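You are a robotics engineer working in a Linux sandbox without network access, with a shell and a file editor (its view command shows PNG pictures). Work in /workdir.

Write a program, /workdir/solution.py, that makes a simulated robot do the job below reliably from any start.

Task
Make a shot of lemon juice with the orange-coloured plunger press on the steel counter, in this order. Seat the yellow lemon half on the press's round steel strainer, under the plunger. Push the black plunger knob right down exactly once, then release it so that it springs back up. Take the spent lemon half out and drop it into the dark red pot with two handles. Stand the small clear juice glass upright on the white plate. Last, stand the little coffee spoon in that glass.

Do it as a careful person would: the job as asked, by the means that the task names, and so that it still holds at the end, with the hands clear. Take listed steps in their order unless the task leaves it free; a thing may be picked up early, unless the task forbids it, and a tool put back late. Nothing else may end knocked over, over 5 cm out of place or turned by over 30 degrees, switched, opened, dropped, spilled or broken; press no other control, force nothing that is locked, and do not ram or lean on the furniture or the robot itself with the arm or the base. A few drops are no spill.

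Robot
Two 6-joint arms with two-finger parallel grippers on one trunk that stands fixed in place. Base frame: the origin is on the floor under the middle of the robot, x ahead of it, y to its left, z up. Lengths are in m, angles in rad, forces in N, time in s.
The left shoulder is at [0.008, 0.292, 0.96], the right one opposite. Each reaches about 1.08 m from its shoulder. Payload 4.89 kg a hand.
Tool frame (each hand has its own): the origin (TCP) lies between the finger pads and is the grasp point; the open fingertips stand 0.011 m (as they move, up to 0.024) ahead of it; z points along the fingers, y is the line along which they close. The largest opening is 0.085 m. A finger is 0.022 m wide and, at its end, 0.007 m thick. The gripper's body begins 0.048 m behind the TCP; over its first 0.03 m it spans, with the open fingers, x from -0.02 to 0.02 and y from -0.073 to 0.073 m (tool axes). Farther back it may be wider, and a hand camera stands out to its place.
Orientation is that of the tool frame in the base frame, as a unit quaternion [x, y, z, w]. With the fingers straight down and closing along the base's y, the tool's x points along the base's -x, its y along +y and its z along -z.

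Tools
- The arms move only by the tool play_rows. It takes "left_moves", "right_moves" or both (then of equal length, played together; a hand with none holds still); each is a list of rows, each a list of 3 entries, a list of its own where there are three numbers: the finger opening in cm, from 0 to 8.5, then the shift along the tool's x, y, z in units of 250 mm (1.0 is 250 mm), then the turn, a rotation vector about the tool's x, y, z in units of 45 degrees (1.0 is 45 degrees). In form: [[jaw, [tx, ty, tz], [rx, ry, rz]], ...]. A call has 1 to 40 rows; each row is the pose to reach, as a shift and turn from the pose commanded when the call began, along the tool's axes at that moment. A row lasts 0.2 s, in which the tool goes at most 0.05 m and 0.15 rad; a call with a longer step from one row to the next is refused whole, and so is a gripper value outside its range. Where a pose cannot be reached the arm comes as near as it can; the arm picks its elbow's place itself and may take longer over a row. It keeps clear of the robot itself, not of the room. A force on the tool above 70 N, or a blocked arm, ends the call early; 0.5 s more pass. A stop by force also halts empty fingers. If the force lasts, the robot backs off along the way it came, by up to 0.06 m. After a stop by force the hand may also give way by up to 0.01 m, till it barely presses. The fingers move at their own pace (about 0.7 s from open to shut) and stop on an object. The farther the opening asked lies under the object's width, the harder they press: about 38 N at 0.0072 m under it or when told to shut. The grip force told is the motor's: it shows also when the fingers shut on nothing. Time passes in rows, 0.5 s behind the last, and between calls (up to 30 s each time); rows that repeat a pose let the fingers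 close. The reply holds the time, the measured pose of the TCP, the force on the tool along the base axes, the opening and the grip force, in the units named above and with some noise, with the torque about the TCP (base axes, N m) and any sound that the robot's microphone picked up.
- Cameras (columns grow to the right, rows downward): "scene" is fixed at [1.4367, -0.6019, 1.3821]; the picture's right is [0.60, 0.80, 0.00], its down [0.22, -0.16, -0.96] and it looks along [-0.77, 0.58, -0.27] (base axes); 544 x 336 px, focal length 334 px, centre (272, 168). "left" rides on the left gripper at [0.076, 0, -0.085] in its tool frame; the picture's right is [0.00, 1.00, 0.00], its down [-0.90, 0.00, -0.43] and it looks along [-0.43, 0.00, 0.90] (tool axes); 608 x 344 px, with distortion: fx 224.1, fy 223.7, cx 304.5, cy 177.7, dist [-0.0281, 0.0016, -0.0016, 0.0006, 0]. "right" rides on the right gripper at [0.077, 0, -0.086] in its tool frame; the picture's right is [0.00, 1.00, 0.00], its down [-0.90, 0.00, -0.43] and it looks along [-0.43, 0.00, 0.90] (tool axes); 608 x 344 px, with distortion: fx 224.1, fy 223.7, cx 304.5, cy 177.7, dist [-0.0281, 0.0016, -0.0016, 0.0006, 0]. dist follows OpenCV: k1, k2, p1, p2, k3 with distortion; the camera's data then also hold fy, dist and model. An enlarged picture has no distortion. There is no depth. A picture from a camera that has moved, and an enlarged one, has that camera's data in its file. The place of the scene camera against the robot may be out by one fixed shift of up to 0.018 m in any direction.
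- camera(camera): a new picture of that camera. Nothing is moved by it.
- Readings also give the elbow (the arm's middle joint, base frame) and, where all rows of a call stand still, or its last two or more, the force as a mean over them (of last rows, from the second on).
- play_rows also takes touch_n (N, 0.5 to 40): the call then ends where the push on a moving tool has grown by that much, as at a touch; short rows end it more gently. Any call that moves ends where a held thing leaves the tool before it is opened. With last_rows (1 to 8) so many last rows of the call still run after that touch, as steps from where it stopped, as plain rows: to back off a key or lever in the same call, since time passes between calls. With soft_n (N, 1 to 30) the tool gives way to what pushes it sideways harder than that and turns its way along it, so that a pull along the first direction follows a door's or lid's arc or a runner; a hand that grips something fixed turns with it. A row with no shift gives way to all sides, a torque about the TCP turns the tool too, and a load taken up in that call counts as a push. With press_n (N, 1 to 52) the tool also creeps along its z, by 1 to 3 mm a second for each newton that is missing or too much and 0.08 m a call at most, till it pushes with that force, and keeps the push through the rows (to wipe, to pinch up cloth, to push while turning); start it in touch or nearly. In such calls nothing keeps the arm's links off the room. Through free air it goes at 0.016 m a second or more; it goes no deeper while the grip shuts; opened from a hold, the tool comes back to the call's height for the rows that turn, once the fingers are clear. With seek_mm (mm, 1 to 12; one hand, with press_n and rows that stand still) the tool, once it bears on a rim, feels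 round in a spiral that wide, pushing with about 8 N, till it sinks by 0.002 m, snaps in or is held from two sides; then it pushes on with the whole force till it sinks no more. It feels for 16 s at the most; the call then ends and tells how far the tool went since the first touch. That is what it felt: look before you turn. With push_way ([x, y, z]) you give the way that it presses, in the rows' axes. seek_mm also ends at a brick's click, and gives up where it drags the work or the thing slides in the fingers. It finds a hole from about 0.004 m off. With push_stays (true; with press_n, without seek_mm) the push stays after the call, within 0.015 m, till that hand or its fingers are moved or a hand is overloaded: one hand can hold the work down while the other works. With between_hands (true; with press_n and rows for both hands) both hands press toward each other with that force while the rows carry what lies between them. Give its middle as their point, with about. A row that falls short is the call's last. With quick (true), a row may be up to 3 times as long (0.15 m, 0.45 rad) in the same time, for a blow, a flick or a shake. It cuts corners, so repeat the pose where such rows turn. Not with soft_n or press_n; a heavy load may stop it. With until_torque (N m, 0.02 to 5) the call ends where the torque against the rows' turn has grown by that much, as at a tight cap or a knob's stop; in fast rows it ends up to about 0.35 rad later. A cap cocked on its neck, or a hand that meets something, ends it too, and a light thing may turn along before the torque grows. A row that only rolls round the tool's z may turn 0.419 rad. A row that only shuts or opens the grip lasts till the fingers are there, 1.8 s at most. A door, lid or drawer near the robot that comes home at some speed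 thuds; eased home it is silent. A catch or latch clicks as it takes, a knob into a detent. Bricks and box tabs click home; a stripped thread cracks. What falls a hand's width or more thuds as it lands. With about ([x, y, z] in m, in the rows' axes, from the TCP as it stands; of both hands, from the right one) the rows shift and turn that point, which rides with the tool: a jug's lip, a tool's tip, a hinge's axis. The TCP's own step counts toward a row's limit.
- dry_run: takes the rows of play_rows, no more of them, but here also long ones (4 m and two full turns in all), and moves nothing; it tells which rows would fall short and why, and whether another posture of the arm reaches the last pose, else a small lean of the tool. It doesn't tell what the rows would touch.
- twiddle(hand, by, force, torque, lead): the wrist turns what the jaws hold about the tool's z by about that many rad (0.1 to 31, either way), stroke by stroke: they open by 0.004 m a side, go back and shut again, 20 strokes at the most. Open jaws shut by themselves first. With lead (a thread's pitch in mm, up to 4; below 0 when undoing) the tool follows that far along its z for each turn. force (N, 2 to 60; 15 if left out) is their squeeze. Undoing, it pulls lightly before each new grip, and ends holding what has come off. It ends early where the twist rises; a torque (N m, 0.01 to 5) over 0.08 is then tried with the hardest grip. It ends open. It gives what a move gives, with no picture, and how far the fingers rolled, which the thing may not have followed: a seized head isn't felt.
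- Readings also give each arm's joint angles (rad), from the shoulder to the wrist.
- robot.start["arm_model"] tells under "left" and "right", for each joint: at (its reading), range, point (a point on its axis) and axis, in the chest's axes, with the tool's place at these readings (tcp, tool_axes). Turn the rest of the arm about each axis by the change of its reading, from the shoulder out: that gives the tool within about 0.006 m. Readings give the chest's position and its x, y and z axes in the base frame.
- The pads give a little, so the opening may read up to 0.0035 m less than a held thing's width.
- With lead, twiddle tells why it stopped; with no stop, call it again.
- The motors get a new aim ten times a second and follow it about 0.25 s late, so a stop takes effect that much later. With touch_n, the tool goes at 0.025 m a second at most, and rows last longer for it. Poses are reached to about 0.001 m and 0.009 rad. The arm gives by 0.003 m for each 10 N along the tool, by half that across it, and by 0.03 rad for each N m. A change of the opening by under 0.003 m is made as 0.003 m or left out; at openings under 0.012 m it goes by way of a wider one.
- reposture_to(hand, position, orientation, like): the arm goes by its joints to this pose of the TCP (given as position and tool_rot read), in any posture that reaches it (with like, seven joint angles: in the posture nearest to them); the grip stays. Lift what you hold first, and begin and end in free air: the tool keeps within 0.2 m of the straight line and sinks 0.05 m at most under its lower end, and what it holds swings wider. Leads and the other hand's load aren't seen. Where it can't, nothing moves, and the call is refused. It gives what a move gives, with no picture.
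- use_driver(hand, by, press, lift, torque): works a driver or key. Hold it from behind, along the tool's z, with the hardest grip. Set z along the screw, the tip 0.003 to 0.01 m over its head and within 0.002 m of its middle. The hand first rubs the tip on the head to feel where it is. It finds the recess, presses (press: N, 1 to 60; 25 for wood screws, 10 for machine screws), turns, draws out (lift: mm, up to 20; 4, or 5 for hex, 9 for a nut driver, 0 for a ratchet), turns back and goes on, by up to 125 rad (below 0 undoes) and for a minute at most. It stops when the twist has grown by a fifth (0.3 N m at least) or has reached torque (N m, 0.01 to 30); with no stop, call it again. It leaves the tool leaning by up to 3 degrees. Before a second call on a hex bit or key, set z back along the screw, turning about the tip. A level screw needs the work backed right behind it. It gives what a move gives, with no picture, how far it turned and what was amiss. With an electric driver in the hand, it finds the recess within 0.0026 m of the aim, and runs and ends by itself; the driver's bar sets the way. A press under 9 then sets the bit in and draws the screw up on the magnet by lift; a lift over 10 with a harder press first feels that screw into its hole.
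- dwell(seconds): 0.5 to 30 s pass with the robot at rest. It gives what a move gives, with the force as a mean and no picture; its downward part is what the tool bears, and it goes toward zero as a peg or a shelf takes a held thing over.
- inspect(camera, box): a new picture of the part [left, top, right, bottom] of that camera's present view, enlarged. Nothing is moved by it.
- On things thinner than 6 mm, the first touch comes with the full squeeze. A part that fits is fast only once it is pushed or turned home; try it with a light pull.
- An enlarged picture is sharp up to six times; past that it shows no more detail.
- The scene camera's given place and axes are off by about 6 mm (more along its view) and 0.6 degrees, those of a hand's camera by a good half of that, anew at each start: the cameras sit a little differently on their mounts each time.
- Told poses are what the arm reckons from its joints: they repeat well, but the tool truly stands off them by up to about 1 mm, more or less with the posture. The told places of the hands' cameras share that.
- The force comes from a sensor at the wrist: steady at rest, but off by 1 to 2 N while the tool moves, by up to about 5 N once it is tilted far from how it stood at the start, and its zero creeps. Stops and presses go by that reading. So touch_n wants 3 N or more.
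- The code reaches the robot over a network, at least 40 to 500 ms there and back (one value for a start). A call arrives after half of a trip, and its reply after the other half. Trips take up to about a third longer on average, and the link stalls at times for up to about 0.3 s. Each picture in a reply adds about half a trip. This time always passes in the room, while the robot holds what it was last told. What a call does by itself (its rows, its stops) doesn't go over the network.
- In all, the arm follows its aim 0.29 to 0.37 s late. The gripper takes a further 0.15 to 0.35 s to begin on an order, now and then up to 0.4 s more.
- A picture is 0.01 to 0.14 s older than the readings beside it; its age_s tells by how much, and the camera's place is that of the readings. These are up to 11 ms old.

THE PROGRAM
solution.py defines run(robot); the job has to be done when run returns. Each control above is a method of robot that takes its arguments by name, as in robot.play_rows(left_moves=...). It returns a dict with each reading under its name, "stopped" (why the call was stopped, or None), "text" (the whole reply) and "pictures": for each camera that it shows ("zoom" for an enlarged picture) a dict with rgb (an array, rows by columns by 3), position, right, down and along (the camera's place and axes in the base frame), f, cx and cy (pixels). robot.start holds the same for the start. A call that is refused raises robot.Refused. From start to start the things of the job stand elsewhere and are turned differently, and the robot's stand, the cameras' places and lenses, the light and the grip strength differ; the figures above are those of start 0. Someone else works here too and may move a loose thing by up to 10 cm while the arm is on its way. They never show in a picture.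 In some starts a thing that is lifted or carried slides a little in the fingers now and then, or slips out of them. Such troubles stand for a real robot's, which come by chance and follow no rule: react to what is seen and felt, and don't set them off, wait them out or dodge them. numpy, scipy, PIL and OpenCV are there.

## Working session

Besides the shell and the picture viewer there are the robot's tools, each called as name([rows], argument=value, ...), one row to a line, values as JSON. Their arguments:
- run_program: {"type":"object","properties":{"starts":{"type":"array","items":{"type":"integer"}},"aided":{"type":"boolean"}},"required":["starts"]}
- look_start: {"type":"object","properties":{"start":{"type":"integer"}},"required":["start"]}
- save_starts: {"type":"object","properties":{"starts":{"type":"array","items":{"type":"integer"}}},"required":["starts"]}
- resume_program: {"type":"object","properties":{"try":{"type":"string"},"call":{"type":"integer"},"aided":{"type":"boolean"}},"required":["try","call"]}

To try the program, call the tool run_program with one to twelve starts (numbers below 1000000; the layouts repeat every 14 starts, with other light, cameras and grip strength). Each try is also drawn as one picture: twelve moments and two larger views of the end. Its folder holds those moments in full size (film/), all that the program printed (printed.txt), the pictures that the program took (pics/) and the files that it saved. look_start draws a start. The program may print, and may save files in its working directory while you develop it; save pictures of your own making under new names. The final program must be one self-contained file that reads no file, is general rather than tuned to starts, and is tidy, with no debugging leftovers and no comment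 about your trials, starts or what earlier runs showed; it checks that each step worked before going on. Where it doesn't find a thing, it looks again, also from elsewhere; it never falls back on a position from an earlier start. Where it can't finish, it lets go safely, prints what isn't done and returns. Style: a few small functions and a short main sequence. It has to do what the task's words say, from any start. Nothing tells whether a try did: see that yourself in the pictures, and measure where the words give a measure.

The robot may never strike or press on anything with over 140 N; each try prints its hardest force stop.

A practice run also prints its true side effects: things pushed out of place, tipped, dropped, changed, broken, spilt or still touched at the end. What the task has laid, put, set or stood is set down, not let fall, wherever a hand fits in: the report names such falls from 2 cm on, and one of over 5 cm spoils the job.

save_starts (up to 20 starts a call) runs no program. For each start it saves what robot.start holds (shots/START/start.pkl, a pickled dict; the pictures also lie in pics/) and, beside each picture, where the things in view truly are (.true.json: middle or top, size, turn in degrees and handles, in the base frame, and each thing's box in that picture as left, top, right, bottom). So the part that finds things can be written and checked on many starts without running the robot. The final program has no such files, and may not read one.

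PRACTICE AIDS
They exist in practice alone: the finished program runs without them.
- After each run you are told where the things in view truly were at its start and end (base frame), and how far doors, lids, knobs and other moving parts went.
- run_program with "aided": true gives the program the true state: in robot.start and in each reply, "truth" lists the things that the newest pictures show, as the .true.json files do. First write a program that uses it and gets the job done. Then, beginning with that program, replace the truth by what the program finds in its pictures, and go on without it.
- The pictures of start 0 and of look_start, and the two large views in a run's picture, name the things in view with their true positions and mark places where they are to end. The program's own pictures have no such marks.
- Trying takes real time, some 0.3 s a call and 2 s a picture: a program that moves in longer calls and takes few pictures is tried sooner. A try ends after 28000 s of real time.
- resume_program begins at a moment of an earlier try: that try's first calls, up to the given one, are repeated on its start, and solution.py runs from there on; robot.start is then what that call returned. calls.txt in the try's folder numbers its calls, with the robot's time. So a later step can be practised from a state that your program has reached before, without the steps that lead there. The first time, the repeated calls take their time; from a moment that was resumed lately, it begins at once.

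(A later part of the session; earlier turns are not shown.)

```bash
cd /workdir; cat dev/p3_steps.py
```

```text
# ---------------------------------------------------------------- both arms and what they know

class Cell:
    def __init__(self, robot):
        self.robot, self.places, self.barred, self.pushed = robot, {}, [], False
        self.arms = Arm(robot, 'right'), Arm(robot, 'left')

    def other(self, arm):
        return self.arms[arm is self.arms[0]]

    def nearer(self, spot):
        return self.arms[int(spot[1] > 0.05)]

    def best(self, way, choices, outline, flips=(False,), but=None, dislike=lambda arm, *choice: 0):
        """The arm, posture and choice whose way, a list of poses, has the least risk and strain."""
        places = {name: place for name, place in self.places.items() if name != but}
        plans = []
        for arm, flipped, choice in product([arm for arm in self.arms if arm.holds()] or self.arms, flips, choices):
            poses = way(*choice)
            angles = [arm.inverse(pose, flipped) for pose in poses]
            if all(q is not None for q in angles):
                _, _, bend, _, turn, roll = np.abs(angles).T
                cost = np.mean(0.3 * (turn - np.pi / 2) ** 2 + 0.3 / bend + 0.01 * roll) + 0.2 * flipped
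                cost += risk(arm, flipped, poses[:1] + route(poses, 0.04, 0.3), places, outline) + dislike(arm, *choice)
                plans.append((cost, arm, flipped, choice))
        cost, *plan = min(plans, key=lambda plan: plan[0], default=[np.inf])
        if cost == np.inf:
            raise Trouble('there is no clear way to reach it')
        return plan

    def travel(self, arm, pose):
        """Go through free air by the joints, drawing the arm in if the direct way is not clear."""
        goal = arm.inverse(pose, arm.flipped)
        if goal is None:
            raise Trouble('a pose is out of reach')
        ways = [arm.swing(*stations, goal) for stations in (
            [], [drawn_in(goal)], [drawn_in(arm.q)], [drawn_in(arm.q), drawn_in(goal)])]
        costs = [0.01 * len(way) + risk(arm, arm.flipped, way[1:-1] or way, self.places, hand_outline(arm.jaw)) for way in ways]
        if min(costs) == np.inf:
            raise Trouble('the way is not clear')
        arm.play(ways[np.argmin(costs)])
        arm.go(pose)

    def park(self, arm, flipped=False):
        """Stand in front of the counter with the camera on it."""
        arm.prepare(OPEN)
        if not arm.is_parked():
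            self.travel(arm, arm.rest(arm.flipped))
        if arm.flipped != flipped:
            arm.flip()

    def bring(self, arm, flipped, pose, jaw=OPEN):
        self.park(self.other(arm))
        if arm.flipped != flipped:
            self.park(arm, flipped)
        arm.prepare(jaw)
        self.travel(arm, pose)
        arm.calibrate()

    def watcher(self, spot):
        """The arm on the spot's side, parked."""
        self.park(self.nearer(spot))
        return self.nearer(spot)

    def view(self, spot, elevation, away, toward=0.0):
        """Point a camera at the spot from close by; returns that arm."""
        def way(aside, camera):
            azimuth = toward + aside
            R = aim(azimuth, elevation - camera * 15 * DEG, camera)
            return [(spot[:3] - away * aim(azimuth, elevation)[:, 2] - R @ EYE, R)]

        choices = list(product((0, -20 * DEG, 20 * DEG), (-1, 1)))
        arm, flipped, choice = self.best(way, choices, WHOLE_HAND, dislike=lambda arm, aside, camera: camera < 0)
        self.bring(arm, flipped, way(*choice)[0])
        return arm

    def sees(self, name, views, reach=0.13):
        """Look for a thing in each view, an arm and a spot, and note the best match; from afar only a clear change counts."""
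        finds = [(*FINDERS[name](arm.picture(spot, reach), spot[:3], reach, self.places), arm) for arm, spot in views]
        score, place, arm = max(finds, key=lambda find: find[0])
        sight, change = place[:3] - arm.p, (place - self.places.get(name, 0))[:3]
        if score > 1 and not (arm.is_parked() and np.linalg.norm(np.cross(sight, change)) < 0.015 * np.linalg.norm(sight)
                              and abs(change[2]) < 0.05):
            self.places[name] = place
        return score > 1

    def look(self, name, arm, needed=True):
        """Find a thing anew with this arm's camera or else the other's; tells how far it is from its last place."""
        before = self.places[name]
        if not any(self.sees(name, [(eyes, before)]) for eyes in (arm, self.other(arm))) and needed:
            raise Trouble(f'the {name} is not where it was')
        return apart(self.places[name], before)

    def search(self, name):
        """Find a thing near its last place, else anywhere on the counter, else from closer by and under the plate's rim."""
        known = [self.places[name]] if name in self.places else []
        middle = at(self.places.get('press', 0.9 * AHEAD) - 0.05 * AHEAD, COUNTER)
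        spots = [middle + [0, y, 0] for y in (-0.55, -0.25, 0.05, 0.35)]
        if known and self.sees(name, ((self.watcher(spot), spot) for spot in known)):
            return
        if self.sees(name, ((self.watcher(spot), spot) for spot in spots), 0.2):
            return
        likely = [self.places[home] for thing, home in (('lemon', 'pot'), ('glass', 'press')) if thing == name]
        views = [(spot, *stance) for spot in known + likely + spots[::-1] for stance in ((70 * DEG, 0.4), (35 * DEG, 0.3))]
        if name == 'spoon':
            views[1:1] = [(self.places['plate'] - PLATE_R * heading(toward), 50 * DEG, 0.22, toward) for toward in np.radians([80, 20, -40])]
        for spot, *stance in views:
            with suppress(Trouble):
                if self.sees(name, [(self.view(spot, *stance), spot)], 0.2):
                    return
        raise Trouble(f'the {name} cannot be found')

    def reach(self, name, way, choices, outline, hidden=False, **preferences):
        """Go to the first pose of the best way and look from there, until the thing lies as the way expects."""
        for _ in range(3):
            arm, flipped, choice = self.best(way, choices, outline, but=name, **preferences)
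            self.bring(arm, flipped, way(*choice)[0])
            if self.look(name, arm, needed=not hidden) < 0.015:
                return arm, choice
            self.look('plate', self.other(arm), needed=False)
        raise Trouble(f'the {name} does not stay in one place')

    def hover(self, arm, pose, name, eyes, step):
        """Carry what is held to a pose that depends on where a thing is, until a new look finds the thing unmoved."""
        for _ in range(3):
            arm.go(pose(), step=step)
            if self.look(name, eyes, needed=False) < 0.015:
                break
        arm.go(pose(), step=step)

    def back_away(self, arm):
        """Draw the hand back along its fingers or toward the shoulder, whichever keeps it clearer, as far as the arm can follow."""
        def way(direction):
            poses = route([(arm.p, arm.R), (arm.p + 0.1 * direction, arm.R)], 0.005, 1)
            return list(takewhile(lambda pose: arm.inverse(pose, arm.flipped) is not None, poses))

        inward = heading(bearing(SHOULDER * arm.mirror - arm.p))
        ways = [way(direction) for direction in (0.1 * UP - arm.R[:, 2], 0.1 * UP + inward, 0.7 * (UP + inward))]
        arm.play(min(filter(None, ways), default=[], key=lambda way: risk(
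            arm, arm.flipped, way, self.places, WHOLE_HAND, np.inf) / len(way) ** 2), touch_n=10)

    def let_go(self):
        """Take whatever is held back to where it was picked up, open the hands, back away and park."""
        for arm in self.arms:
            if arm.holds():
                arm.go(*arm.carried[::-1], step=0.02)
            if arm.p[0] > 0.52:
                arm.grip(OPEN)
                self.back_away(arm)
            self.park(arm)


# ---------------------------------------------------------------- handling the glass

def glass_path(start, end, press):
    """Places of the glass's foot: it passes under the funnel from the front, between the bolts, and over the plate's rim."""
    high, sliding = PLATE_RIM + 0.025, at(press, BASE_TOP + 0.002)

    def exit_from(place):
        if apart(place, press) < 0.06:
            return [at(place, sliding[2]), sliding - 0.055 * AHEAD, at(press - 0.115 * AHEAD, high)]
        between = heading(bearing(place - press)) - AHEAD
        return [at(place, high), at(press + 0.14 * heading(bearing(between)), high)]

    if max(apart(start, press), apart(end, press)) < 0.06:
        return [start, at(start, sliding[2]), at(end, sliding[2]), end]
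    return [start, *exit_from(start), *exit_from(end)[::-1], end]


def carry_glass(cell, goal, height):
    """Take the glass by its sides and stand it on the middle of the press's base or of the plate."""
    def way(azimuth, pitch, turn):
        feet = glass_path(cell.places['glass'], at(cell.places[goal], height), cell.places['press'])
        turns = [0] * (len(feet) - 2) + [turn] * 2
        poses = [(foot + 0.066 * UP - 0.008 * heading(azimuth + t), aim(azimuth + t, pitch)) for foot, t in zip(feet, turns)]
        return [moved(poses[0], -0.11 * heading(azimuth)), *poses, moved(poses[-1], 0.005 * UP - 0.08 * heading(azimuth + turn))]

    turns = (0,) if goal == 'press' else (0, -25 * DEG, 25 * DEG)
    choices = list(product(AZIMUTHS, (8 * DEG, 15 * DEG, 28 * DEG), turns))
    arm, choice = cell.reach('glass', way, choices, WHOLE_HAND, flips=(True, False))
    ready, grasp, *_ = way(*choice)
    arm.go(moved(grasp, 0.5 * (ready[0] - grasp[0])))
    if not cell.sees('glass', [(arm, cell.places['glass'])], 0.008):
        raise Trouble('the glass has been moved')
    _, grasp, *path, _, _ = way(*choice)
    arm.creep(grasp, slack=0.006)
    arm.grip(0.04)
    if not arm.holds(0.052):
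        raise Trouble('the glass is not in the fingers')
    width = arm.width

    def risen(pose):
        """The tapered glass spreads the fingers if it slides down in them; the hand rises by as much."""
        return moved(pose, (arm.width - width > 0.0008) * (arm.width - width) / (2 * GLASS_TAPER) * UP)

    arm.creep(*path[:3])
    for pose in route(path[2:], 0.08, 1):
        arm.go(risen(pose), step=0.012)
    if goal == 'plate':
        cell.hover(arm, lambda: risen(way(*choice)[-3]), 'plate', cell.other(arm), 0.01)
    stand, away = way(*choice)[-2:]
    if not arm.go(moved(stand, -0.008 * UP), step=0.002, touch_n=4) or arm.p[2] > risen(stand)[0][2] + 0.013:
        raise Trouble(f'the glass does not come to stand on the {goal}')
    arm.grip(OPEN)
    cell.places['glass'] = at(cell.places[goal], height)
    arm.go(away, step=0.015)
    cell.look('glass', arm)


# ---------------------------------------------------------------- handling the lemon

def lemon_poses(place, azimuth):
    """Poses before, over and at a lemon; the fingertips' low corners pinch it at its cut edge."""
    on_strainer = place[2] > GRATE - 0.01
    pitch, beyond, above = (31 * DEG, 0.0035, 0.002) if on_strainer else (37 * DEG, 0.002, 0.001)
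    R, ahead = aim(azimuth, pitch), heading(azimuth)
    pinch = place + beyond * ahead + above * UP - R @ [-0.011, 0, tip_reach(2 * LEMON_R)], R
    if on_strainer:
        return [moved(pinch, 0.016 * UP - 0.115 * ahead), moved(pinch, 0.016 * UP - 0.004 * ahead), pinch]
    return [moved(pinch, 0.08 * UP - 0.04 * ahead), moved(pinch, 0.035 * UP), pinch]


def take_lemon(cell, ends):
    """Pick the lemon up so that the hand can go on to one of the ends; returns the arm and the end's azimuth."""
    def way(azimuth, last):
        before, over, pinch = lemon_poses(cell.places['lemon'], azimuth)
        end = ends(last)
        return [before, over, pinch, over, before, (at(before[0], max(before[0][2], end[0][0][2])), before[1]), *end]

    def under_fingers(arm, azimuth, last):
        tips = cell.places['lemon'] + grid((-0.012, 0.004, 2), (-0.046, 0.046, 2), (0, 0, 1)) @ Rot.from_rotvec(-azimuth * UP).as_matrix()
        return 100 * max(0, ground(tips, cell.places)[:, 2].max() - cell.places['lemon'][2] - 0.003)

    choices = [(first, last) for first, last in product(AZIMUTHS, AZIMUTHS) if abs(first - last) < 65 * DEG]
    arm, choice = cell.reach('lemon', way, choices, WITHOUT_FINGERS, dislike=under_fingers)
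    before, over, pinch, _, _, raised, *_ = way(*choice)
    arm.jaw = 0.074
    arm.go(moved(over, 0.4 * (before[0] - over[0])), step=0.015)
    arm.creep(over)
    if arm.go(pinch, step=0.003, touch_n=3) and arm.p[2] > pinch[0][2] + 0.001:
        arm.shift(0.002 * UP)
        arm.grip(0.062)
        arm.go(pinch, step=0.002, touch_n=3)
    for jaw in (0.02, 0.02) if cell.pushed else (0.046, 0.042, 0.038):
        arm.grip(jaw)
        if arm.squeeze > 17:
            break
    if not arm.holds(0.025):
        raise Trouble('the lemon is not in the fingers')
    arm.go(over, step=0.006)
    arm.go(before, raised, step=0.02)
    return arm, choice[1]


# ---------------------------------------------------------------- handling the plunger and the spoon

def bear_down(cell, arm, bottom):
    """Push the knob down, easing sideways with it, until the hand is at the bottom or bears as much as the wrist allows."""
    free = arm.force
    if not arm.shift(-0.04 * UP, step=0.003, touch_n=3):
        raise Trouble('the knob was not met')
    cell.pushed = True
    arm.shift(-0.058 * UP, step=0.008)
    for _ in range(20):
        if np.linalg.norm(arm.force) > 62.5 or arm.p[2] < bottom:
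            break
        further = min(0.008, (66 - arm.force[2]) / 2500, 0.002 + 2 * (arm.p[2] - bottom))
        arm.shift(0.0003 * (arm.force - free) * [1, 1, 0] - further * UP, step=0.002)
    arm.read(cell.robot.dwell(seconds=1.5))


def feel_down_astride(arm, pinch, width):
    """Lower the fingers till they touch, narrow them round a thin part and lower them again; tells whether they got down."""
    if arm.go(moved(pinch, 0.006 * UP), step=0.005, touch_n=6):
        arm.shift(0.004 * UP)
    else:
        arm.go(moved(pinch, -0.004 * UP), step=0.001, touch_n=3)
        arm.shift(0.001 * UP)
    arm.grip(width + 0.008)
    arm.go(moved(pinch, -0.004 * UP), step=0.001, touch_n=3)
    return arm.p[2] < pinch[0][2] + 0.013


def out_from_the_rim(cell):
    """The shift along the counter that frees the spoon from under the plate's rim."""
    spoon, plate = cell.places['spoon'], cell.places['plate']
    outward = min(spoon[:3] - plate + np.linspace(SPOON_END, SPOON_TIP)[:, None] * heading(spoon[3]), key=np.linalg.norm)
    return max(0, PLATE_R + 0.035 - np.linalg.norm(outward)) * (spoon[2] < COUNTER + 0.004) * heading(bearing(outward))


def take_spoon(cell):
    """Pinch the handle near its end from above, or else another part; returns the arm and, in its tool frame, the tip and direction."""
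    def spot_on(part):
        return ground(cell.places['spoon'][:3] + part * heading(cell.places['spoon'][3]), cell.places)

    def way(camera, tilt, part):
        spot, shoulder = spot_on(part), SHOULDER * cell.nearer(cell.places['plate']).mirror
        outward, far = heading(bearing(spot - shoulder)), apart(spot, shoulder)
        lean, back = np.clip((far - 0.87) / 0.22, 0, 0.5), np.clip(far - 0.78, 0, 0.1)
        R = Rot.from_rotvec(lean * np.cross(outward, UP)).as_matrix() @ aim(cell.places['spoon'][3], 90 * DEG - tilt, camera)
        pinch = spot - tip_reach(0.02) * R[:, 2] + 0.012 * np.hypot(*R[:2, 2]) * UP, R
        aside = 0.12 * UP if apart(spot, cell.places['glass']) < 0.14 else 0.06 * UP - 0.025 * outward
        freed = moved(pinch, 0.002 * UP + out_from_the_rim(cell))
        rise = [moved(freed, by) for by in (0.04 * UP, aside, 0.14 * UP - back * outward)]
        return [moved(pinch, aside), moved(pinch, 0.04 * UP), pinch, freed, *rise]

    def awkward(arm, camera, tilt, part):
        slope = ground(spot_on(part) + 0.02 * AROUND, cell.places)[:, 2].max() - spot_on(part)[2]
        barred = sum(apart(spot_on(part), spot) < 0.012 for spot in cell.barred)
        return (6 * abs(tilt) + 5 * (part > parts[0]) + (part == 0) + 1000 * slope + 20 * barred
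                + 2 * (arm is not cell.nearer(cell.places['plate'])))

    parts = -0.076, -0.055, 0
    choices = list(product((1, -1), np.arange(-30, 31, 15) * DEG, parts))
    arm, choice = cell.reach('spoon', way, choices, WITHOUT_FINGERS, at_the_rim(cell.places['spoon'], cell.places), dislike=awkward)
    _, over, pinch, freed, *rise = way(*choice)
    width = 2 * np.interp(choice[2], *SPOON_SHAPE[:2])
    arm.grip(width + 0.03)
    arm.go(over, step=0.015)
    if not feel_down_astride(arm, pinch, width):
        cell.barred.append(spot_on(choice[2]))
        raise Trouble('something beside the spoon is in the way')
    arm.grip(0.0)
    if not arm.holds():
        raise Trouble('the spoon is not in the fingers')
    spoon, along = cell.places['spoon'][:3], heading(cell.places['spoon'][3])
    tip, along = arm.R.T @ (spoon + SPOON_TIP * along + 0.005 * UP - arm.p), arm.R.T @ along
    arm.shift(freed[0] - pinch[0], step=0.005, touch_n=6)
    arm.go(*rise, step=0.015)
    return arm, tip, along


def lay_spoon_in_the_clear(cell, arm, tip, along):
    """Lay the held spoon across the counter in front of the press."""
    def way(side, before, height):
        R = aim(side * 90 * DEG, np.arccos(along[2]), np.sign(along[0]))
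        lying = at(cell.places['press'] - before * AHEAD, COUNTER) + (SPOON_TIP - SPOON_MIDDLE) * R @ along - R @ tip, R
        return [moved(lying, height * UP), lying]

    choices = list(product((1, -1), (0.17, 0.2), (0.12, 0.06)))
    _, flipped, choice = cell.best(way, choices, WITHOUT_FINGERS, dislike=lambda arm, side, before, height: 30 * (before - height))
    above, lying = way(*choice)
    cell.bring(arm, flipped, above)
    arm.go(lying, step=0.004, touch_n=3)
    arm.grip(0.04)
    cell.places['spoon'] = np.r_[at(arm.p + arm.R @ (tip - SPOON_TIP * along), COUNTER), bearing(arm.R @ along)]
    arm.go(above, step=0.02)


# ---------------------------------------------------------------- the steps

def find_the_press(cell):
    for arm in cell.arms:
        cell.park(arm)
        arm.calibrate()
    for name in ('press', 'plate', 'pot'):
        cell.search(name)
    close = cell.view(cell.places['press'], 45 * DEG, 0.3)
    cell.look('press', close)
    press = cell.places['press']
    cell.sees('glass', [(close, press)])
    cell.park(close)
    for arm in cell.arms:
        score, seen = find_press(arm.picture(press), press, 0.04, cell.places)
        if score > 1:
            arm.align(seen, press)


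def put_the_glass_under_the_spout(cell):
    cell.search('glass')
    if apart(cell.places['glass'], cell.places['press']) > 0.014:
        carry_glass(cell, 'press', BASE_TOP)
    if apart(cell.places['glass'], cell.places['press']) > 0.014:
        raise Trouble('the glass stands beside the spout')


def lemon_is_seated(cell):
    return np.linalg.norm(cell.places['lemon'] - at(cell.places['press'], GRATE)) < 0.011


def seat_the_lemon(cell):
    def ends(azimuth):
        return lemon_poses(at(cell.places['press'], GRATE), azimuth)

    cell.search('lemon')
    if lemon_is_seated(cell):
        return
    arm, azimuth = take_lemon(cell, ends)
    before, over, seat = ends(azimuth)
    arm.go(before, moved(over, 0.4 * (before[0] - over[0])), step=0.025)
    arm.creep(over)
    arm.go(seat, step=0.0015, touch_n=3)
    arm.grip(0.074)
    cell.places['lemon'] = at(cell.places['press'], GRATE)
    arm.go(moved(over, 0.15 * (before[0] - over[0])), before, step=0.015)
    cell.look('lemon', arm)
    if not lemon_is_seated(cell):
        raise Trouble('the lemon does not lie on the middle of the strainer')


def push_the_plunger_once(cell):
    def way(azimuth):
        R = aim(azimuth, 15 * DEG, -1)
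        over = at(cell.places['press'], KNOB_TOP + 0.025) - R @ [0.011, 0, tip_reach(0)], R
        return [moved(over, -0.1 * heading(azimuth)), over, moved(over, -0.13 * UP)]

    if cell.pushed:
        return
    put_the_glass_under_the_spout(cell)
    seat_the_lemon(cell)
    arm, flipped, choice = cell.best(way, [(azimuth,) for azimuth in AZIMUTHS], WITHOUT_FINGERS)
    ready, over, _ = way(*choice)
    cell.bring(arm, flipped, ready, 0.0)
    arm.go(over)
    try:
        if max(cell.look(name, cell.other(arm)) for name in ('lemon', 'glass')) > 0.015:
            raise Trouble('the lemon or the glass has been moved')
        bear_down(cell, arm, over[0][2] - 0.025 - STROKE)
    finally:
        arm.shift(0.6 * (over[0][2] - arm.p[2]) * UP, step=0.01)
        arm.go(over, ready, step=0.015)


def see_the_juice_and_the_plunger_up(cell):
    """The lemon shows again only if the plunger's cup has risen off it."""
    cell.search('glass')
    if not any(has_juice(arm.picture(cell.places['glass']), cell.places['glass']) for arm in cell.arms):
        raise Trouble('there is no juice in the glass')
    cell.search('lemon')


def drop_the_lemon_into_the_pot(cell):
    def ends(azimuth):
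        inside = at(cell.places['pot'], COUNTER + 0.062) + 0.03 * heading(azimuth), aim(azimuth, 65 * DEG)
        return [moved(inside, 0.125 * UP - 0.01 * heading(azimuth)), inside]

    cell.search('lemon')
    if apart(cell.places['lemon'], cell.places['pot']) > POT_R:
        arm, azimuth = take_lemon(cell, ends)
        cell.hover(arm, lambda: ends(azimuth)[0], 'pot', arm, 0.025)
        above, inside = ends(azimuth)
        arm.creep(inside, slack=0.05)
        arm.grip(0.074)
        cell.places['lemon'] = cell.places['pot']
        arm.go(above, step=0.025)
        cell.look('lemon', arm)
        cell.look('pot', arm)
    if apart(cell.places['lemon'], cell.places['pot']) > POT_R:
        raise Trouble('the lemon is not in the pot')
    del cell.places['lemon']


def glass_is_on_the_plate(cell):
    return apart(cell.places['glass'], cell.places['plate']) < 0.035


def stand_the_glass_on_the_plate(cell):
    cell.search('glass')
    if not glass_is_on_the_plate(cell):
        carry_glass(cell, 'plate', PLATE_FLOOR)
    if not glass_is_on_the_plate(cell):
        raise Trouble('the glass does not stand on the plate')


def spoon_is_in(cell):
    def shows(picture):
        return handle_shows(picture, find_glass(picture, cell.places['glass'], 0.02, cell.places)[1])

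    cell.search('glass')
    return glass_is_on_the_plate(cell) and np.mean([shows(arm.picture(cell.places['glass'])) for arm in cell.arms]) > 0.42


def free_the_spoon(cell):
    """If the spoon lies on the plate, the glass waits under the spout while the spoon is taken off."""
    cell.search('spoon')
    if apart(cell.places['spoon'][:3] + SPOON_MIDDLE * heading(cell.places['spoon'][3]), cell.places['plate']) < PLATE_R + 0.015:
        put_the_glass_under_the_spout(cell)
        lay_spoon_in_the_clear(cell, *take_spoon(cell))


def stand_the_spoon_in_the_glass(cell):
    def way(azimuth):
        R = aim(azimuth, np.arcsin(along[2]) + 20 * DEG, -np.sign(along[0]))
        stand = cell.places['glass'] + GLASS_FLOOR * UP - 0.012 * heading(azimuth) - R @ tip, R
        over = moved(stand, 0.135 * UP + 0.006 * heading(azimuth))
        return [over, moved(over, -0.04 * UP), stand, moved(stand, 0.04 * UP - 0.08 * heading(azimuth))]

    if 'spoon' in cell.places and spoon_is_in(cell):
        return
    free_the_spoon(cell)
    stand_the_glass_on_the_plate(cell)
    arm, tip, along = take_spoon(cell)
    below_fingers = tip @ along - tip_reach(0.01) * along[2]
    try:
        _, flipped, (azimuth,) = cell.best(way, [(azimuth,) for azimuth in AZIMUTHS if below_fingers > 0.085], WITHOUT_FINGERS)
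    except Trouble:
        lay_spoon_in_the_clear(cell, arm, tip, along)
        raise Trouble('the spoon has to be taken another way') from None
    cell.bring(arm, flipped, way(azimuth)[0])
    cell.hover(arm, lambda: way(azimuth)[0], 'glass', cell.other(arm), 0.02)
    if not glass_is_on_the_plate(cell):
        raise Trouble('the glass has been moved')
    _, mouth, stand, away = way(azimuth)
    arm.go(mouth, step=0.015)
    arm.go(moved(stand, -0.003 * UP), step=0.003, touch_n=3)
    if arm.p[2] > stand[0][2] + 0.015:
        raise Trouble('the spoon does not go into the glass')
    arm.grip(0.02)
    arm.go(away, step=0.015)
    cell.park(arm)
    if not spoon_is_in(cell):
        raise Trouble('the spoon does not stand in the glass')


def attempt(cell, step):
    """Try a step a few times, each time from the parking places and with a new look at what stands in the way."""
    for _ in range(7):
        try:
            cell.let_go()
            if step is not find_the_press:
                cell.search('plate')
                cell.search('pot')
            step(cell)
            for arm in cell.arms:
                cell.park(arm)
            return True
        except (Trouble, cell.robot.Refused) as trouble:
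            print(f"{step.__name__.replace('_', ' ')}: {trouble}")
    return False


def run(robot):
    cell = Cell(robot)
    steps = [find_the_press, put_the_glass_under_the_spout, seat_the_lemon, push_the_plunger_once, see_the_juice_and_the_plunger_up,
             drop_the_lemon_into_the_pot, stand_the_glass_on_the_plate, stand_the_spoon_in_the_glass]
    while steps and attempt(cell, steps[0]):
        steps.pop(0)
    for step in steps:
        print('Not done:', step.__name__.replace('_', ' '))
    with suppress(Trouble, robot.Refused):
        cell.let_go()
```

```bash
cd /workdir; ls runs | tail -20; ls runs/043* | head -30; cat dev/ev.py; cat dev/p4_dev.py; cat dev/exp_drop.py
```

```text
040_start205
040_start206
040_start207
040_start208
040_start209
040_start210
040_start211
040_start212
041_start202
042_start202
043_start126
043_start128
043_start130
043_start132
043_start133
043_start134
043_start135
043_start136
043_start137
043_start139
runs/043_start126:
001_fingers.pkl
002_fingers.pkl
003_press.pkl
004_press.pkl
005_press.pkl
006_press.pkl
007_plate.pkl
008_plate.pkl
009_plate.pkl
010_plate.pkl
011_pot.pkl
012_pot.pkl
013_pot.pkl
014_pot.pkl
015_fingers.pkl
016_press.pkl
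017_glass.pkl
018_press.pkl
019_press.pkl
020_plate.pkl
021_pot.pkl
022_glass.pkl
023_fingers.pkl
024_glass.pkl
025_plate.pkl
026_fingers.pkl
027_glass.pkl
028_glass.pkl
029_glass.pkl
"""ev.py name glob... : run a finder on dumped pictures and compare with the truth."""
import sys, os, time; sys.path.insert(0,'dev')
from ds import *
exec(open('dev/p1_motion.py').read()+open('dev/p2_see.py').read())
_m={}
def mount(f,side):
    key=os.path.dirname(f),side
    if key not in _m:
        _m[key]=EYE,EYE_AXES
        for g in sorted(glob.glob(key[0]+'/*.pkl')):
            e=load(g)
            if e['side']==side and e['width']>.084 and (e['pic']['f']<260 or e['label']=='fingers'):
                _m[key]=EYE+camera_shift(Picture(e['pic'],EYE,EYE_AXES))[1],EYE_AXES; break
    return _m[key]
def picture_of(f):
    d=load(f)
    return d,Picture(d['pic'],*(d['mount'] if 'mount' in d else mount(f,d['side'])))
if __name__=='__main__':
    name=sys.argv[1]; rng=np.random.default_rng(0)
    for f in sys.argv[2:]:
        d,pic=picture_of(f); P=d['P']; t=P[name]
        uv=pic.pixels(t[:3]); vis=0<uv.real<608 and 0<uv.imag<346
        if not vis: continue
        spot=at(t[:3]+rng.uniform(-.06,.06,3),COUNTER); t0=time.time()
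        s,p=FINDERS[name](pic,spot,0.13,P)
        e=(p-t)[:3]*1000
        print(f[5:],d['side'][0],'rng %.2f'%np.linalg.norm(pic.eye-t[:3]),'score %.2f'%s,'err',e.round(1),*(['yaw %.0f'%(((p[3]-t[3])/DEG+180)%360-180)] if name=='spoon' else []),'%.1fs'%(time.time()-t0),'  <<<<' if np.linalg.norm(e)>12 else '')


# ---------------------------------------------------------------- development wrapper: logs against the truth
import pickle
NAMES = {'press': 'citrus press strainer', 'pot': 'enamel pot', 'plate': 'serving platter', 'lemon': 'lemon half',
         'glass': 'small glass', 'spoon': 'coffee spoon'}
TRUTH, LAST, COUNT, HYBRID, DUMP = {}, {}, [0], False, True
_rows, _zoom, _best, _attempt, _calibrate, _align = Arm.rows, Arm.zoom, Cell.best, attempt, Arm.calibrate, Arm.align


def log(*words):
    print(*words, file=open('log.txt', 'a') if DUMP else None)


def true_place(name):
    t = TRUTH.get(NAMES[name])
    if t is None:
        return None
    if name == 'spoon':
        return np.r_[at(t['centre'], t['foot_top_z'][0]) + 0.04 * heading(t['yaw'] * DEG), t['yaw'] * DEG]
    return at(t['top'], BASE_TOP) if name == 'press' else at(t['centre'], t['foot_top_z'][0])


def dump(label, **more):
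    COUNT[0] += 1
    if DUMP:
        arm = LAST['arm']
        pickle.dump(dict(pic=LAST['data'], truth=dict(TRUTH), seen=LAST['seen'], p=arm.p, R=arm.R, width=arm.width, side=arm.side, label=label,
                         mount=(arm.eye_turn @ (EYE + arm.eye_shift), EYE_AXES @ arm.eye_turn.T), **more), open(f'{COUNT[0]:03d}_{label}.pkl', 'wb'))


def rows(arm, poses, **options):
    reply = _rows(arm, poses, **options)
    log(f"  t={reply['t']:.1f} {arm.side[0]} p={arm.p.round(4)} err={((arm.p - poses[-1][0]) * 1000).round(1)} F={arm.force.round(1)} w={arm.width} g={arm.squeeze}",
          options or '', (reply['stopped'] or '')[:90], [l for l in reply['text'].split('\n') if 'heard' in l or 'out of reach' in l] or '')
    return reply


def zoom(arm, box):
    reply = arm.robot.inspect(camera=arm.side, box=np.ravel(box).astype(int).tolist())
    for t in ([] if TRUTH else arm.robot.start.get('truth', [])) + reply.get('truth', []):
        TRUTH[t['name']] = t
    LAST.update(arm=arm, data=reply['pictures']['zoom'], seen=[t['name'] for t in reply.get('truth', [])])
    return reply['pictures']['zoom']


def logged(name, find):
    def finder(picture, spot, reach, places):
        score, place = find(picture, spot, reach, places)
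        dump(name, spot=spot, reach=reach, places=dict(places), result=(score, place))
        true, note = true_place(name), ''
        if true is not None:
            there = NAMES[name] in LAST['seen'] and np.abs(true[:2] - spot[:2]).max() < reach
            error = np.linalg.norm((place - true)[:3])
            if name == 'spoon' and np.cos(place[3] - true[3]) < 0.97:
                error += 0.1
            limit = 0.006 + 0.025 * np.linalg.norm(picture.eye - true[:3])
            note = 'WRONG' if score > 1 and error > limit else 'MISSED' if there and score <= 1 else ''
            tilt = TRUTH[NAMES[name]].get('tilt')
            note = f"err={((place - true)[:3] * 1000).round(1) if error < 0.2 else ''} {'tilt %s' % tilt if tilt else ''} {note}"
        log(f'PIC {COUNT[0]} {name} {LAST["arm"].side[0]} rng={np.linalg.norm(picture.eye - place[:3]):.2f} score={score:.2f} at={place.round(3)}', note)
        if HYBRID and ('WRONG' in note or 'MISSED' in note):
            return (1.5, true) if there else (0, place)
        return score, place
    return finder


def checked(label, check):
    def checker(picture, glass):
        result = check(picture, glass)
        dump(label, spot=glass, result=result)
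        log(f'PIC {COUNT[0]} {label} {LAST["arm"].side[0]}', result)
        return result
    return checker


def best(cell, way, choices, outline, flips=(False,), but=None, **more):
    arm, flipped, choice = _best(cell, way, choices, outline, flips, but, **more)
    places, poses = {name: place for name, place in cell.places.items() if name != but}, way(*choice)
    poses = poses[:1] + route(poses, 0.04, 0.3)
    log('plan', arm.side, flipped, np.round(np.array(choice) / DEG).astype(int), 'gaps',
          distance(np.vstack([p + outline @ R.T for p, R in poses]), places).min().round(3),
          (distance(np.vstack([arm.forward(arm.inverse(pose, flipped))[2] for pose in poses]), places).min() - 0.055).round(3))
    return arm, flipped, choice


def calibrate(arm):
    if arm.width > OPEN - 0.001:
        _calibrate(arm)
        dump('fingers')
        log(f'PIC {COUNT[0]} fingers {arm.side[0]} trust={arm.eye_trust:.2f}', (1000 * EYE_AXES @ arm.eye_shift).round(1))


def align(arm, seen, known):
    _align(arm, seen, known)
    log('align', arm.side, (Rot.from_matrix(arm.eye_turn).as_rotvec() / DEG).round(2))


def attempt(cell, step):
    log('==', step.__name__)
    return _attempt(cell, step)


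Arm.rows, Arm.zoom, Cell.best, Arm.calibrate, Arm.align = rows, zoom, best, calibrate, align
FINDERS = {name: logged(name, find) for name, find in FINDERS.items()}
find_press, has_juice, handle_shows = FINDERS['press'], checked('juice', has_juice), checked('stood', handle_shows)


# practice only: drop the lemon and the spoon at random points to exercise the recoveries
DROPS = dict(seat_the_lemon=1, drop_the_lemon_into_the_pot=1, stand_the_spoon_in_the_glass=2)
FAR = dict(seat_the_lemon=0.42, drop_the_lemon_into_the_pot=0.5, stand_the_spoon_in_the_glass=0.45)
NOW = dict(step='', left=None, rng=None)
_logged_rows, _logged_attempt = Arm.rows, attempt


def dropping_rows(arm, poses, **options):
    if not (arm.holds() and arm.width < 0.055 and DROPS.get(NOW['step'], 0)) or options:
        NOW['left'] = NOW['left'] if arm.holds() else None
        return _logged_rows(arm, poses, **options)
    if NOW['left'] is None:
        NOW['left'] = NOW['rng'].uniform(0.03, FAR[NOW['step']])
    gone = np.cumsum(np.linalg.norm(np.diff([arm.p] + [p for p, _ in poses], axis=0), axis=1))
    if gone[-1] < NOW['left']:
        NOW['left'] -= gone[-1]
        return _logged_rows(arm, poses, **options)
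    k = int(np.searchsorted(gone, NOW['left']))
    DROPS[NOW['step']] -= 1
    NOW['left'] = None
    if k:
        reply = _logged_rows(arm, poses[:k])
        if reply['stopped']:
            return reply
    arm.jaw = arm.width + 0.014
    _logged_rows(arm, poses[k:k + 3])
    log('DROPPED at', arm.p.round(3))
    raise Trouble('x')


def attempt(cell, step):
    NOW['step'] = step.__name__
    NOW['rng'] = NOW['rng'] or np.random.default_rng(int(cell.robot.start['pictures']['left']['rgb'].sum()))
    return _logged_attempt(cell, step)


Arm.rows = dropping_rows
```

```bash
cd /workdir; grep -n -B14 -A8 -i "force" runs/043_start135/log.txt | grep -v "^--" | cut -c1-230 | tail -60; cat runs/043_start135/printed.txt; grep -l "tilt" runs/*/log.txt | head -50
```

```text
506-  t=903.9 r p=[ 0.7053 -0.04    0.9661] err=[-0.1  0.   0. ] F=[-0.1  0.6  0.1] w=0.054 g=0.0   
507-  t=905.2 r p=[ 0.7268 -0.0287  0.9466] err=[-0.2 -0.7  0.7] F=[-0.9  0.3  1.1] w=0.054 g=0.1   
508-  t=907.3 r p=[ 0.7275 -0.0279  0.911 ] err=[ 0.5  0.1 -0.9] F=[-0.3  0.8  0.5] w=0.054 g=0.0 {'touch_n': 6}  
509-  t=910.1 r p=[ 0.727  -0.0278  0.9022] err=[0.  0.2 0.3] F=[-0.5  0.2  0.6] w=0.054 g=0.1 {'touch_n': 3}  
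510-  t=911.0 r p=[ 0.7268 -0.0277  0.9033] err=[-0.2  0.1  0.1] F=[-0.3  0.5  0.4] w=0.054 g=0.0   
511-  t=912.9 r p=[ 0.7269 -0.0279  0.904 ] err=[ 0.1 -0.2  0.7] F=[0.4 0.5 2.8] w=0.0323 g=0.3   
512:  t=914.3 r p=[ 0.7269 -0.0279  0.9041] err=[-0.1  0.1  2.2] F=[-0.5  0.9  1.8] w=0.0319 g=0.3 {'touch_n': 3} stopped in row 3 (right hand): the force on the tool changed by as much as was asked; the  
513:  t=915.6 r p=[ 0.7269 -0.0287  0.9102] err=[ 0.  -0.8  6.1] F=[-0.2  0.4  2.4] w=0.0 g=31.3  stopped in row 1 (right hand): the force on the tool passed its limit at 70 N (the reading 
514-  t=918.1 r p=[ 0.7273 -0.0282  0.9099] err=[ 0.4  0.5 -0.3] F=[-0.3  0.6  0.7] w=0.0853 g=0.1   
515-  t=922.9 r p=[ 0.6673 -0.0645  0.9796] err=[ 0.4 -0.9 -0.3] F=[-0.5  0.6  0.4] w=0.0853 g=0.0 {'touch_n': 10}  
516-  t=928.1 r p=[ 0.5792 -0.3384  1.2315] err=[0.3 0.3 0.6] F=[-0.8 -0.3  0.1] w=0.0853 g=0.1   
517-  t=931.2 r p=[ 0.4701 -0.3994  1.2994] err=[ 0.1  0.6 -0.6] F=[ 0. -1. -1.] w=0.0853 g=0.0   
518-  t=932.2 r p=[ 0.4702 -0.4011  1.3002] err=[ 0.2 -1.1  0.2] F=[-0.3 -0.9 -0.7] w=0.0853 g=0.1   
519-  t=933.3 r p=[ 0.4696 -0.3997  1.3005] err=[-0.4  0.3  0.5] F=[-0.5 -0.2 -0.4] w=0.0853 g=0.1   
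520-PIC 141 plate r rng=0.75 score=2.00 at=[ 0.896 -0.158  0.88 ] err=[-10.7  -9.9   0. ]  
521-  t=935.0 l p=[0.4695 0.3996 1.3002] err=[-0.5 -0.4  0.2] F=[ 1.6 -3.1 -0.4] w=0.0853 g=0.1   
537-plan right False [ 57 -15   0] gaps 0.014 0.066
538-  t=962.9 r p=[ 0.6646 -0.2568  1.1531] err=[-1.3  0.5 -2.3] F=[-0.5  0.2  0.9] w=0.0853 g=0.0   
539-  t=966.6 r p=[ 0.7066 -0.0421  0.9657] err=[ 1.1 -1.3 -0.2] F=[-0.3  0.2  0.8] w=0.0853 g=0.1   
540-  t=967.5 r p=[ 0.7049 -0.0409  0.9656] err=[-0.6 -0.1 -0.3] F=[-0.4  0.4  0.6] w=0.0853 g=0.0   
541-PIC 152 fingers r trust=0.55 [ 0.5 -3.  -3.4]
542-PIC 153 spoon r rng=0.16 score=0.78 at=[ 0.734 -0.087  0.88   1.227] err=[ -1.8 -69.6   1. ] tilt 179 MISSED
543-  t=972.2 l p=[0.4702 0.4003 1.3002] err=[0.2 0.3 0.2] F=[ 1.2 -3.2 -1.1] w=0.0853 g=0.0   
544-PIC 154 spoon l rng=0.75 score=1.35 at=[ 0.731 -0.018  0.88  -1.682] err=[-4.2  0.3  1. ] tilt 179 
545-  t=976.1 r p=[ 0.705  -0.0409  0.9656] err=[0.1 0.  0. ] F=[0.2 0.3 0.6] w=0.0544 g=0.0   
546-  t=977.5 r p=[ 0.7274 -0.0273  0.9464] err=[0.4 0.7 0.5] F=[-1.   0.6  0.5] w=0.0544 g=0.0   
547-  t=979.6 r p=[ 0.7266 -0.0284  0.9116] err=[-0.4 -0.4 -0.3] F=[-0.7  0.6  1.1] w=0.0544 g=0.1 {'touch_n': 6}  
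548-  t=982.4 r p=[ 0.7273 -0.0276  0.902 ] err=[0.3 0.4 0.1] F=[0.  0.9 0.5] w=0.0544 g=0.0 {'touch_n': 3}  
549-  t=983.3 r p=[ 0.7271 -0.0276  0.903 ] err=[-0.2  0.   0. ] F=[0.  0.7 0.5] w=0.0544 g=0.0   
550-  t=985.4 r p=[ 0.727  -0.0279  0.9042] err=[-0.1 -0.3  1.2] F=[-1.   0.2  3.6] w=0.0323 g=0.2   
551:  t=987.0 r p=[ 0.7271 -0.0277  0.9041] err=[0.1 0.3 2.2] F=[0.1 0.5 1. ] w=0.0323 g=0.4 {'touch_n': 3} stopped in row 3 (right hand): the force on the tool changed by as much as was asked; the  
552-  t=989.1 r p=[ 0.7282 -0.0281  0.9086] err=[ 1.1 -0.4  4.5] F=[ 1.1 -0.7  9.4] w=0.0 g=31.7   
553-  t=992.2 r p=[ 0.7281 -0.0282  0.9083] err=[-0.1 -0.1 -0.3] F=[-0.1  0.1  0.9] w=0.0853 g=0.1   
554-  t=997.0 r p=[ 0.6672 -0.0632  0.9736] err=[-0.5  0.4 -4.7] F=[-0.3  0.5  0.6] w=0.0853 g=0.1 {'touch_n': 10}  
555-  t=1002.2 r p=[ 0.5819 -0.34    1.2294] err=[ 2.2 -1.3 -0. ] F=[-0.8  0.  -0.3] w=0.0853 g=0.0   
556-  t=1005.4 r p=[ 0.4702 -0.3994  1.2999] err=[ 0.2  0.6 -0.1] F=[-0.4 -0.7 -0.8] w=0.0853 g=0.1   
557-  t=1006.5 r p=[ 0.4696 -0.4001  1.3011] err=[-0.4 -0.1  1.1] F=[-0.2 -0.9 -0.7] w=0.0853 g=0.2   
558-PIC 155 plate r rng=0.75 score=2.00 at=[ 0.894 -0.158  0.88 ] err=[-13.4 -10.4   0. ]  
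559-  t=1008.2 l p=[0.4699 0.3994 1.3003] err=[-0.1 -0.6  0.3] F=[ 1.7 -2.6 -0.3] w=0.0853 g=0.2   
568-PIC 161 glass r rng=0.74 score=2.77 at=[ 0.889 -0.16   0.889] err=[-10.   -9.4   0. ]  
569-plan right False [ 57 -15   0] gaps 0.014 0.066
570-  t=1022.1 r p=[ 0.666  -0.2576  1.1558] err=[ 0.  -0.5 -0.3] F=[-1.   0.3  0.7] w=0.0853 g=0.1   
571-  t=1025.8 r p=[ 0.7054 -0.0411  0.9653] err=[-0.1 -0.3 -0.6] F=[-0.1  0.2  0.4] w=0.0853 g=0.0   
572-  t=1026.8 r p=[ 0.7053 -0.0414  0.9654] err=[-0.2 -0.6 -0.5] F=[ 0.1 -0.3  0.9] w=0.0853 g=0.0   
573-PIC 162 fingers r trust=0.55 [ 0.5 -3.  -3.4]
574-PIC 163 spoon r rng=0.20 score=0.78 at=[ 0.73  -0.017  0.88  -1.507] err=[ 0.1 -4.6  1. ] tilt 179 MISSED
575-PIC 164 spoon l rng=0.75 score=1.48 at=[ 0.725 -0.011  0.88  -1.594] err=[-4.7  0.6  1. ] tilt 179 
576-  t=1033.0 r p=[ 0.7053 -0.0414  0.9655] err=[0.  0.  0.1] F=[-0.8  0.1  0.9] w=0.0544 g=0.0   
577-  t=1034.3 r p=[ 0.7269 -0.0281  0.946 ] err=[-0.1 -0.1  0.1] F=[-0.7  0.1  0.5] w=0.0544 g=0.1   
578-  t=1036.4 r p=[ 0.7271 -0.0283  0.9124] err=[ 0.1 -0.3  0.5] F=[0.  0.6 1.1] w=0.0544 g=0.2 {'touch_n': 6}  
579-  t=1039.3 r p=[ 0.7274 -0.0281  0.9021] err=[ 0.4 -0.1  0.2] F=[-0.3 -0.1  0.9] w=0.0544 g=0.2 {'touch_n': 3}  
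580-  t=1040.3 r p=[ 0.7274 -0.028   0.903 ] err=[ 0.   0.1 -0.1] F=[-0.4  0.6  0.3] w=0.0544 g=0.1   
581-  t=1042.2 r p=[ 0.7273 -0.0281  0.9042] err=[-0.1 -0.1  1.2] F=[-1.3  0.1  3.3] w=0.0323 g=0.2   
582:  t=1043.5 r p=[ 0.7272 -0.0281  0.9042] err=[ 0.2 -0.1  2.3] F=[-0.9  0.6  1.7] w=0.0323 g=0.4 {'touch_n': 3} stopped in row 3 (right hand): the force on the tool changed by as much as was asked; the  
583-  t=1045.7 r p=[ 0.7275 -0.0283  0.9083] err=[ 0.3 -0.2  4.1] F=[-1.8 -0.7  9.1] w=0.0 g=30.3   
584-  t=1048.4 r p=[ 0.7275 -0.0284  0.9083] err=[ 0.  -0.1  0. ] F=[0.1 0.5 0.8] w=0.0853 g=0.1   
585-  t=1053.2 r p=[ 0.667  -0.0629  0.9737] err=[-0.1  0.9 -4.6] F=[-0.3  1.2  0.4] w=0.0853 g=0.0 {'touch_n': 10}  
586-  t=1058.4 r p=[ 0.5789 -0.3374  1.2311] err=[-0.8  1.1  1.5] F=[ 0.  -0.4 -0.4] w=0.0853 g=0.0   
587-  t=1061.5 r p=[ 0.4704 -0.3999  1.3004] err=[0.4 0.1 0.4] F=[-0.5 -1.1 -1. ] w=0.0853 g=0.1   
588-  t=1062.4 r p=[ 0.4698 -0.4003  1.3002] err=[-0.2 -0.3  0.2] F=[-0.7 -0.8 -0.2] w=0.0853 g=0.1   
seat the lemon: x
seat the lemon: something is in the way
drop the lemon into the pot: stopped in row 3 (left hand): the held thing left the tool
drop the lemon into the pot: x
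stand the spoon in the glass: stopped in row 11 (right hand): the held thing left the tool
stand the spoon in the glass: the spoon is not in the fingers
stand the spoon in the glass: x
stand the spoon in the glass: x
stand the spoon in the glass: the spoon is not in the fingers
stand the spoon in the glass: the spoon is not in the fingers
stand the spoon in the glass: the spoon is not in the fingers
Not done: stand the spoon in the glass
runs/021_start39/log.txt
runs/023_start58/log.txt
runs/023_start59/log.txt
runs/023_start61/log.txt
runs/025_start67/log.txt
runs/034_start74/log.txt
runs/035_start74/log.txt
runs/037_start104/log.txt
runs/037_start109/log.txt
runs/038_start112/log.txt
runs/038_start114/log.txt
runs/041_start202/log.txt
runs/042_start202/log.txt
runs/043_start126/log.txt
runs/043_start128/log.txt
runs/043_start130/log.txt
runs/043_start133/log.txt
runs/043_start134/log.txt
runs/043_start135/log.txt
runs/043_start136/log.txt
runs/043_start137/log.txt
runs/043_start139/log.txt
```

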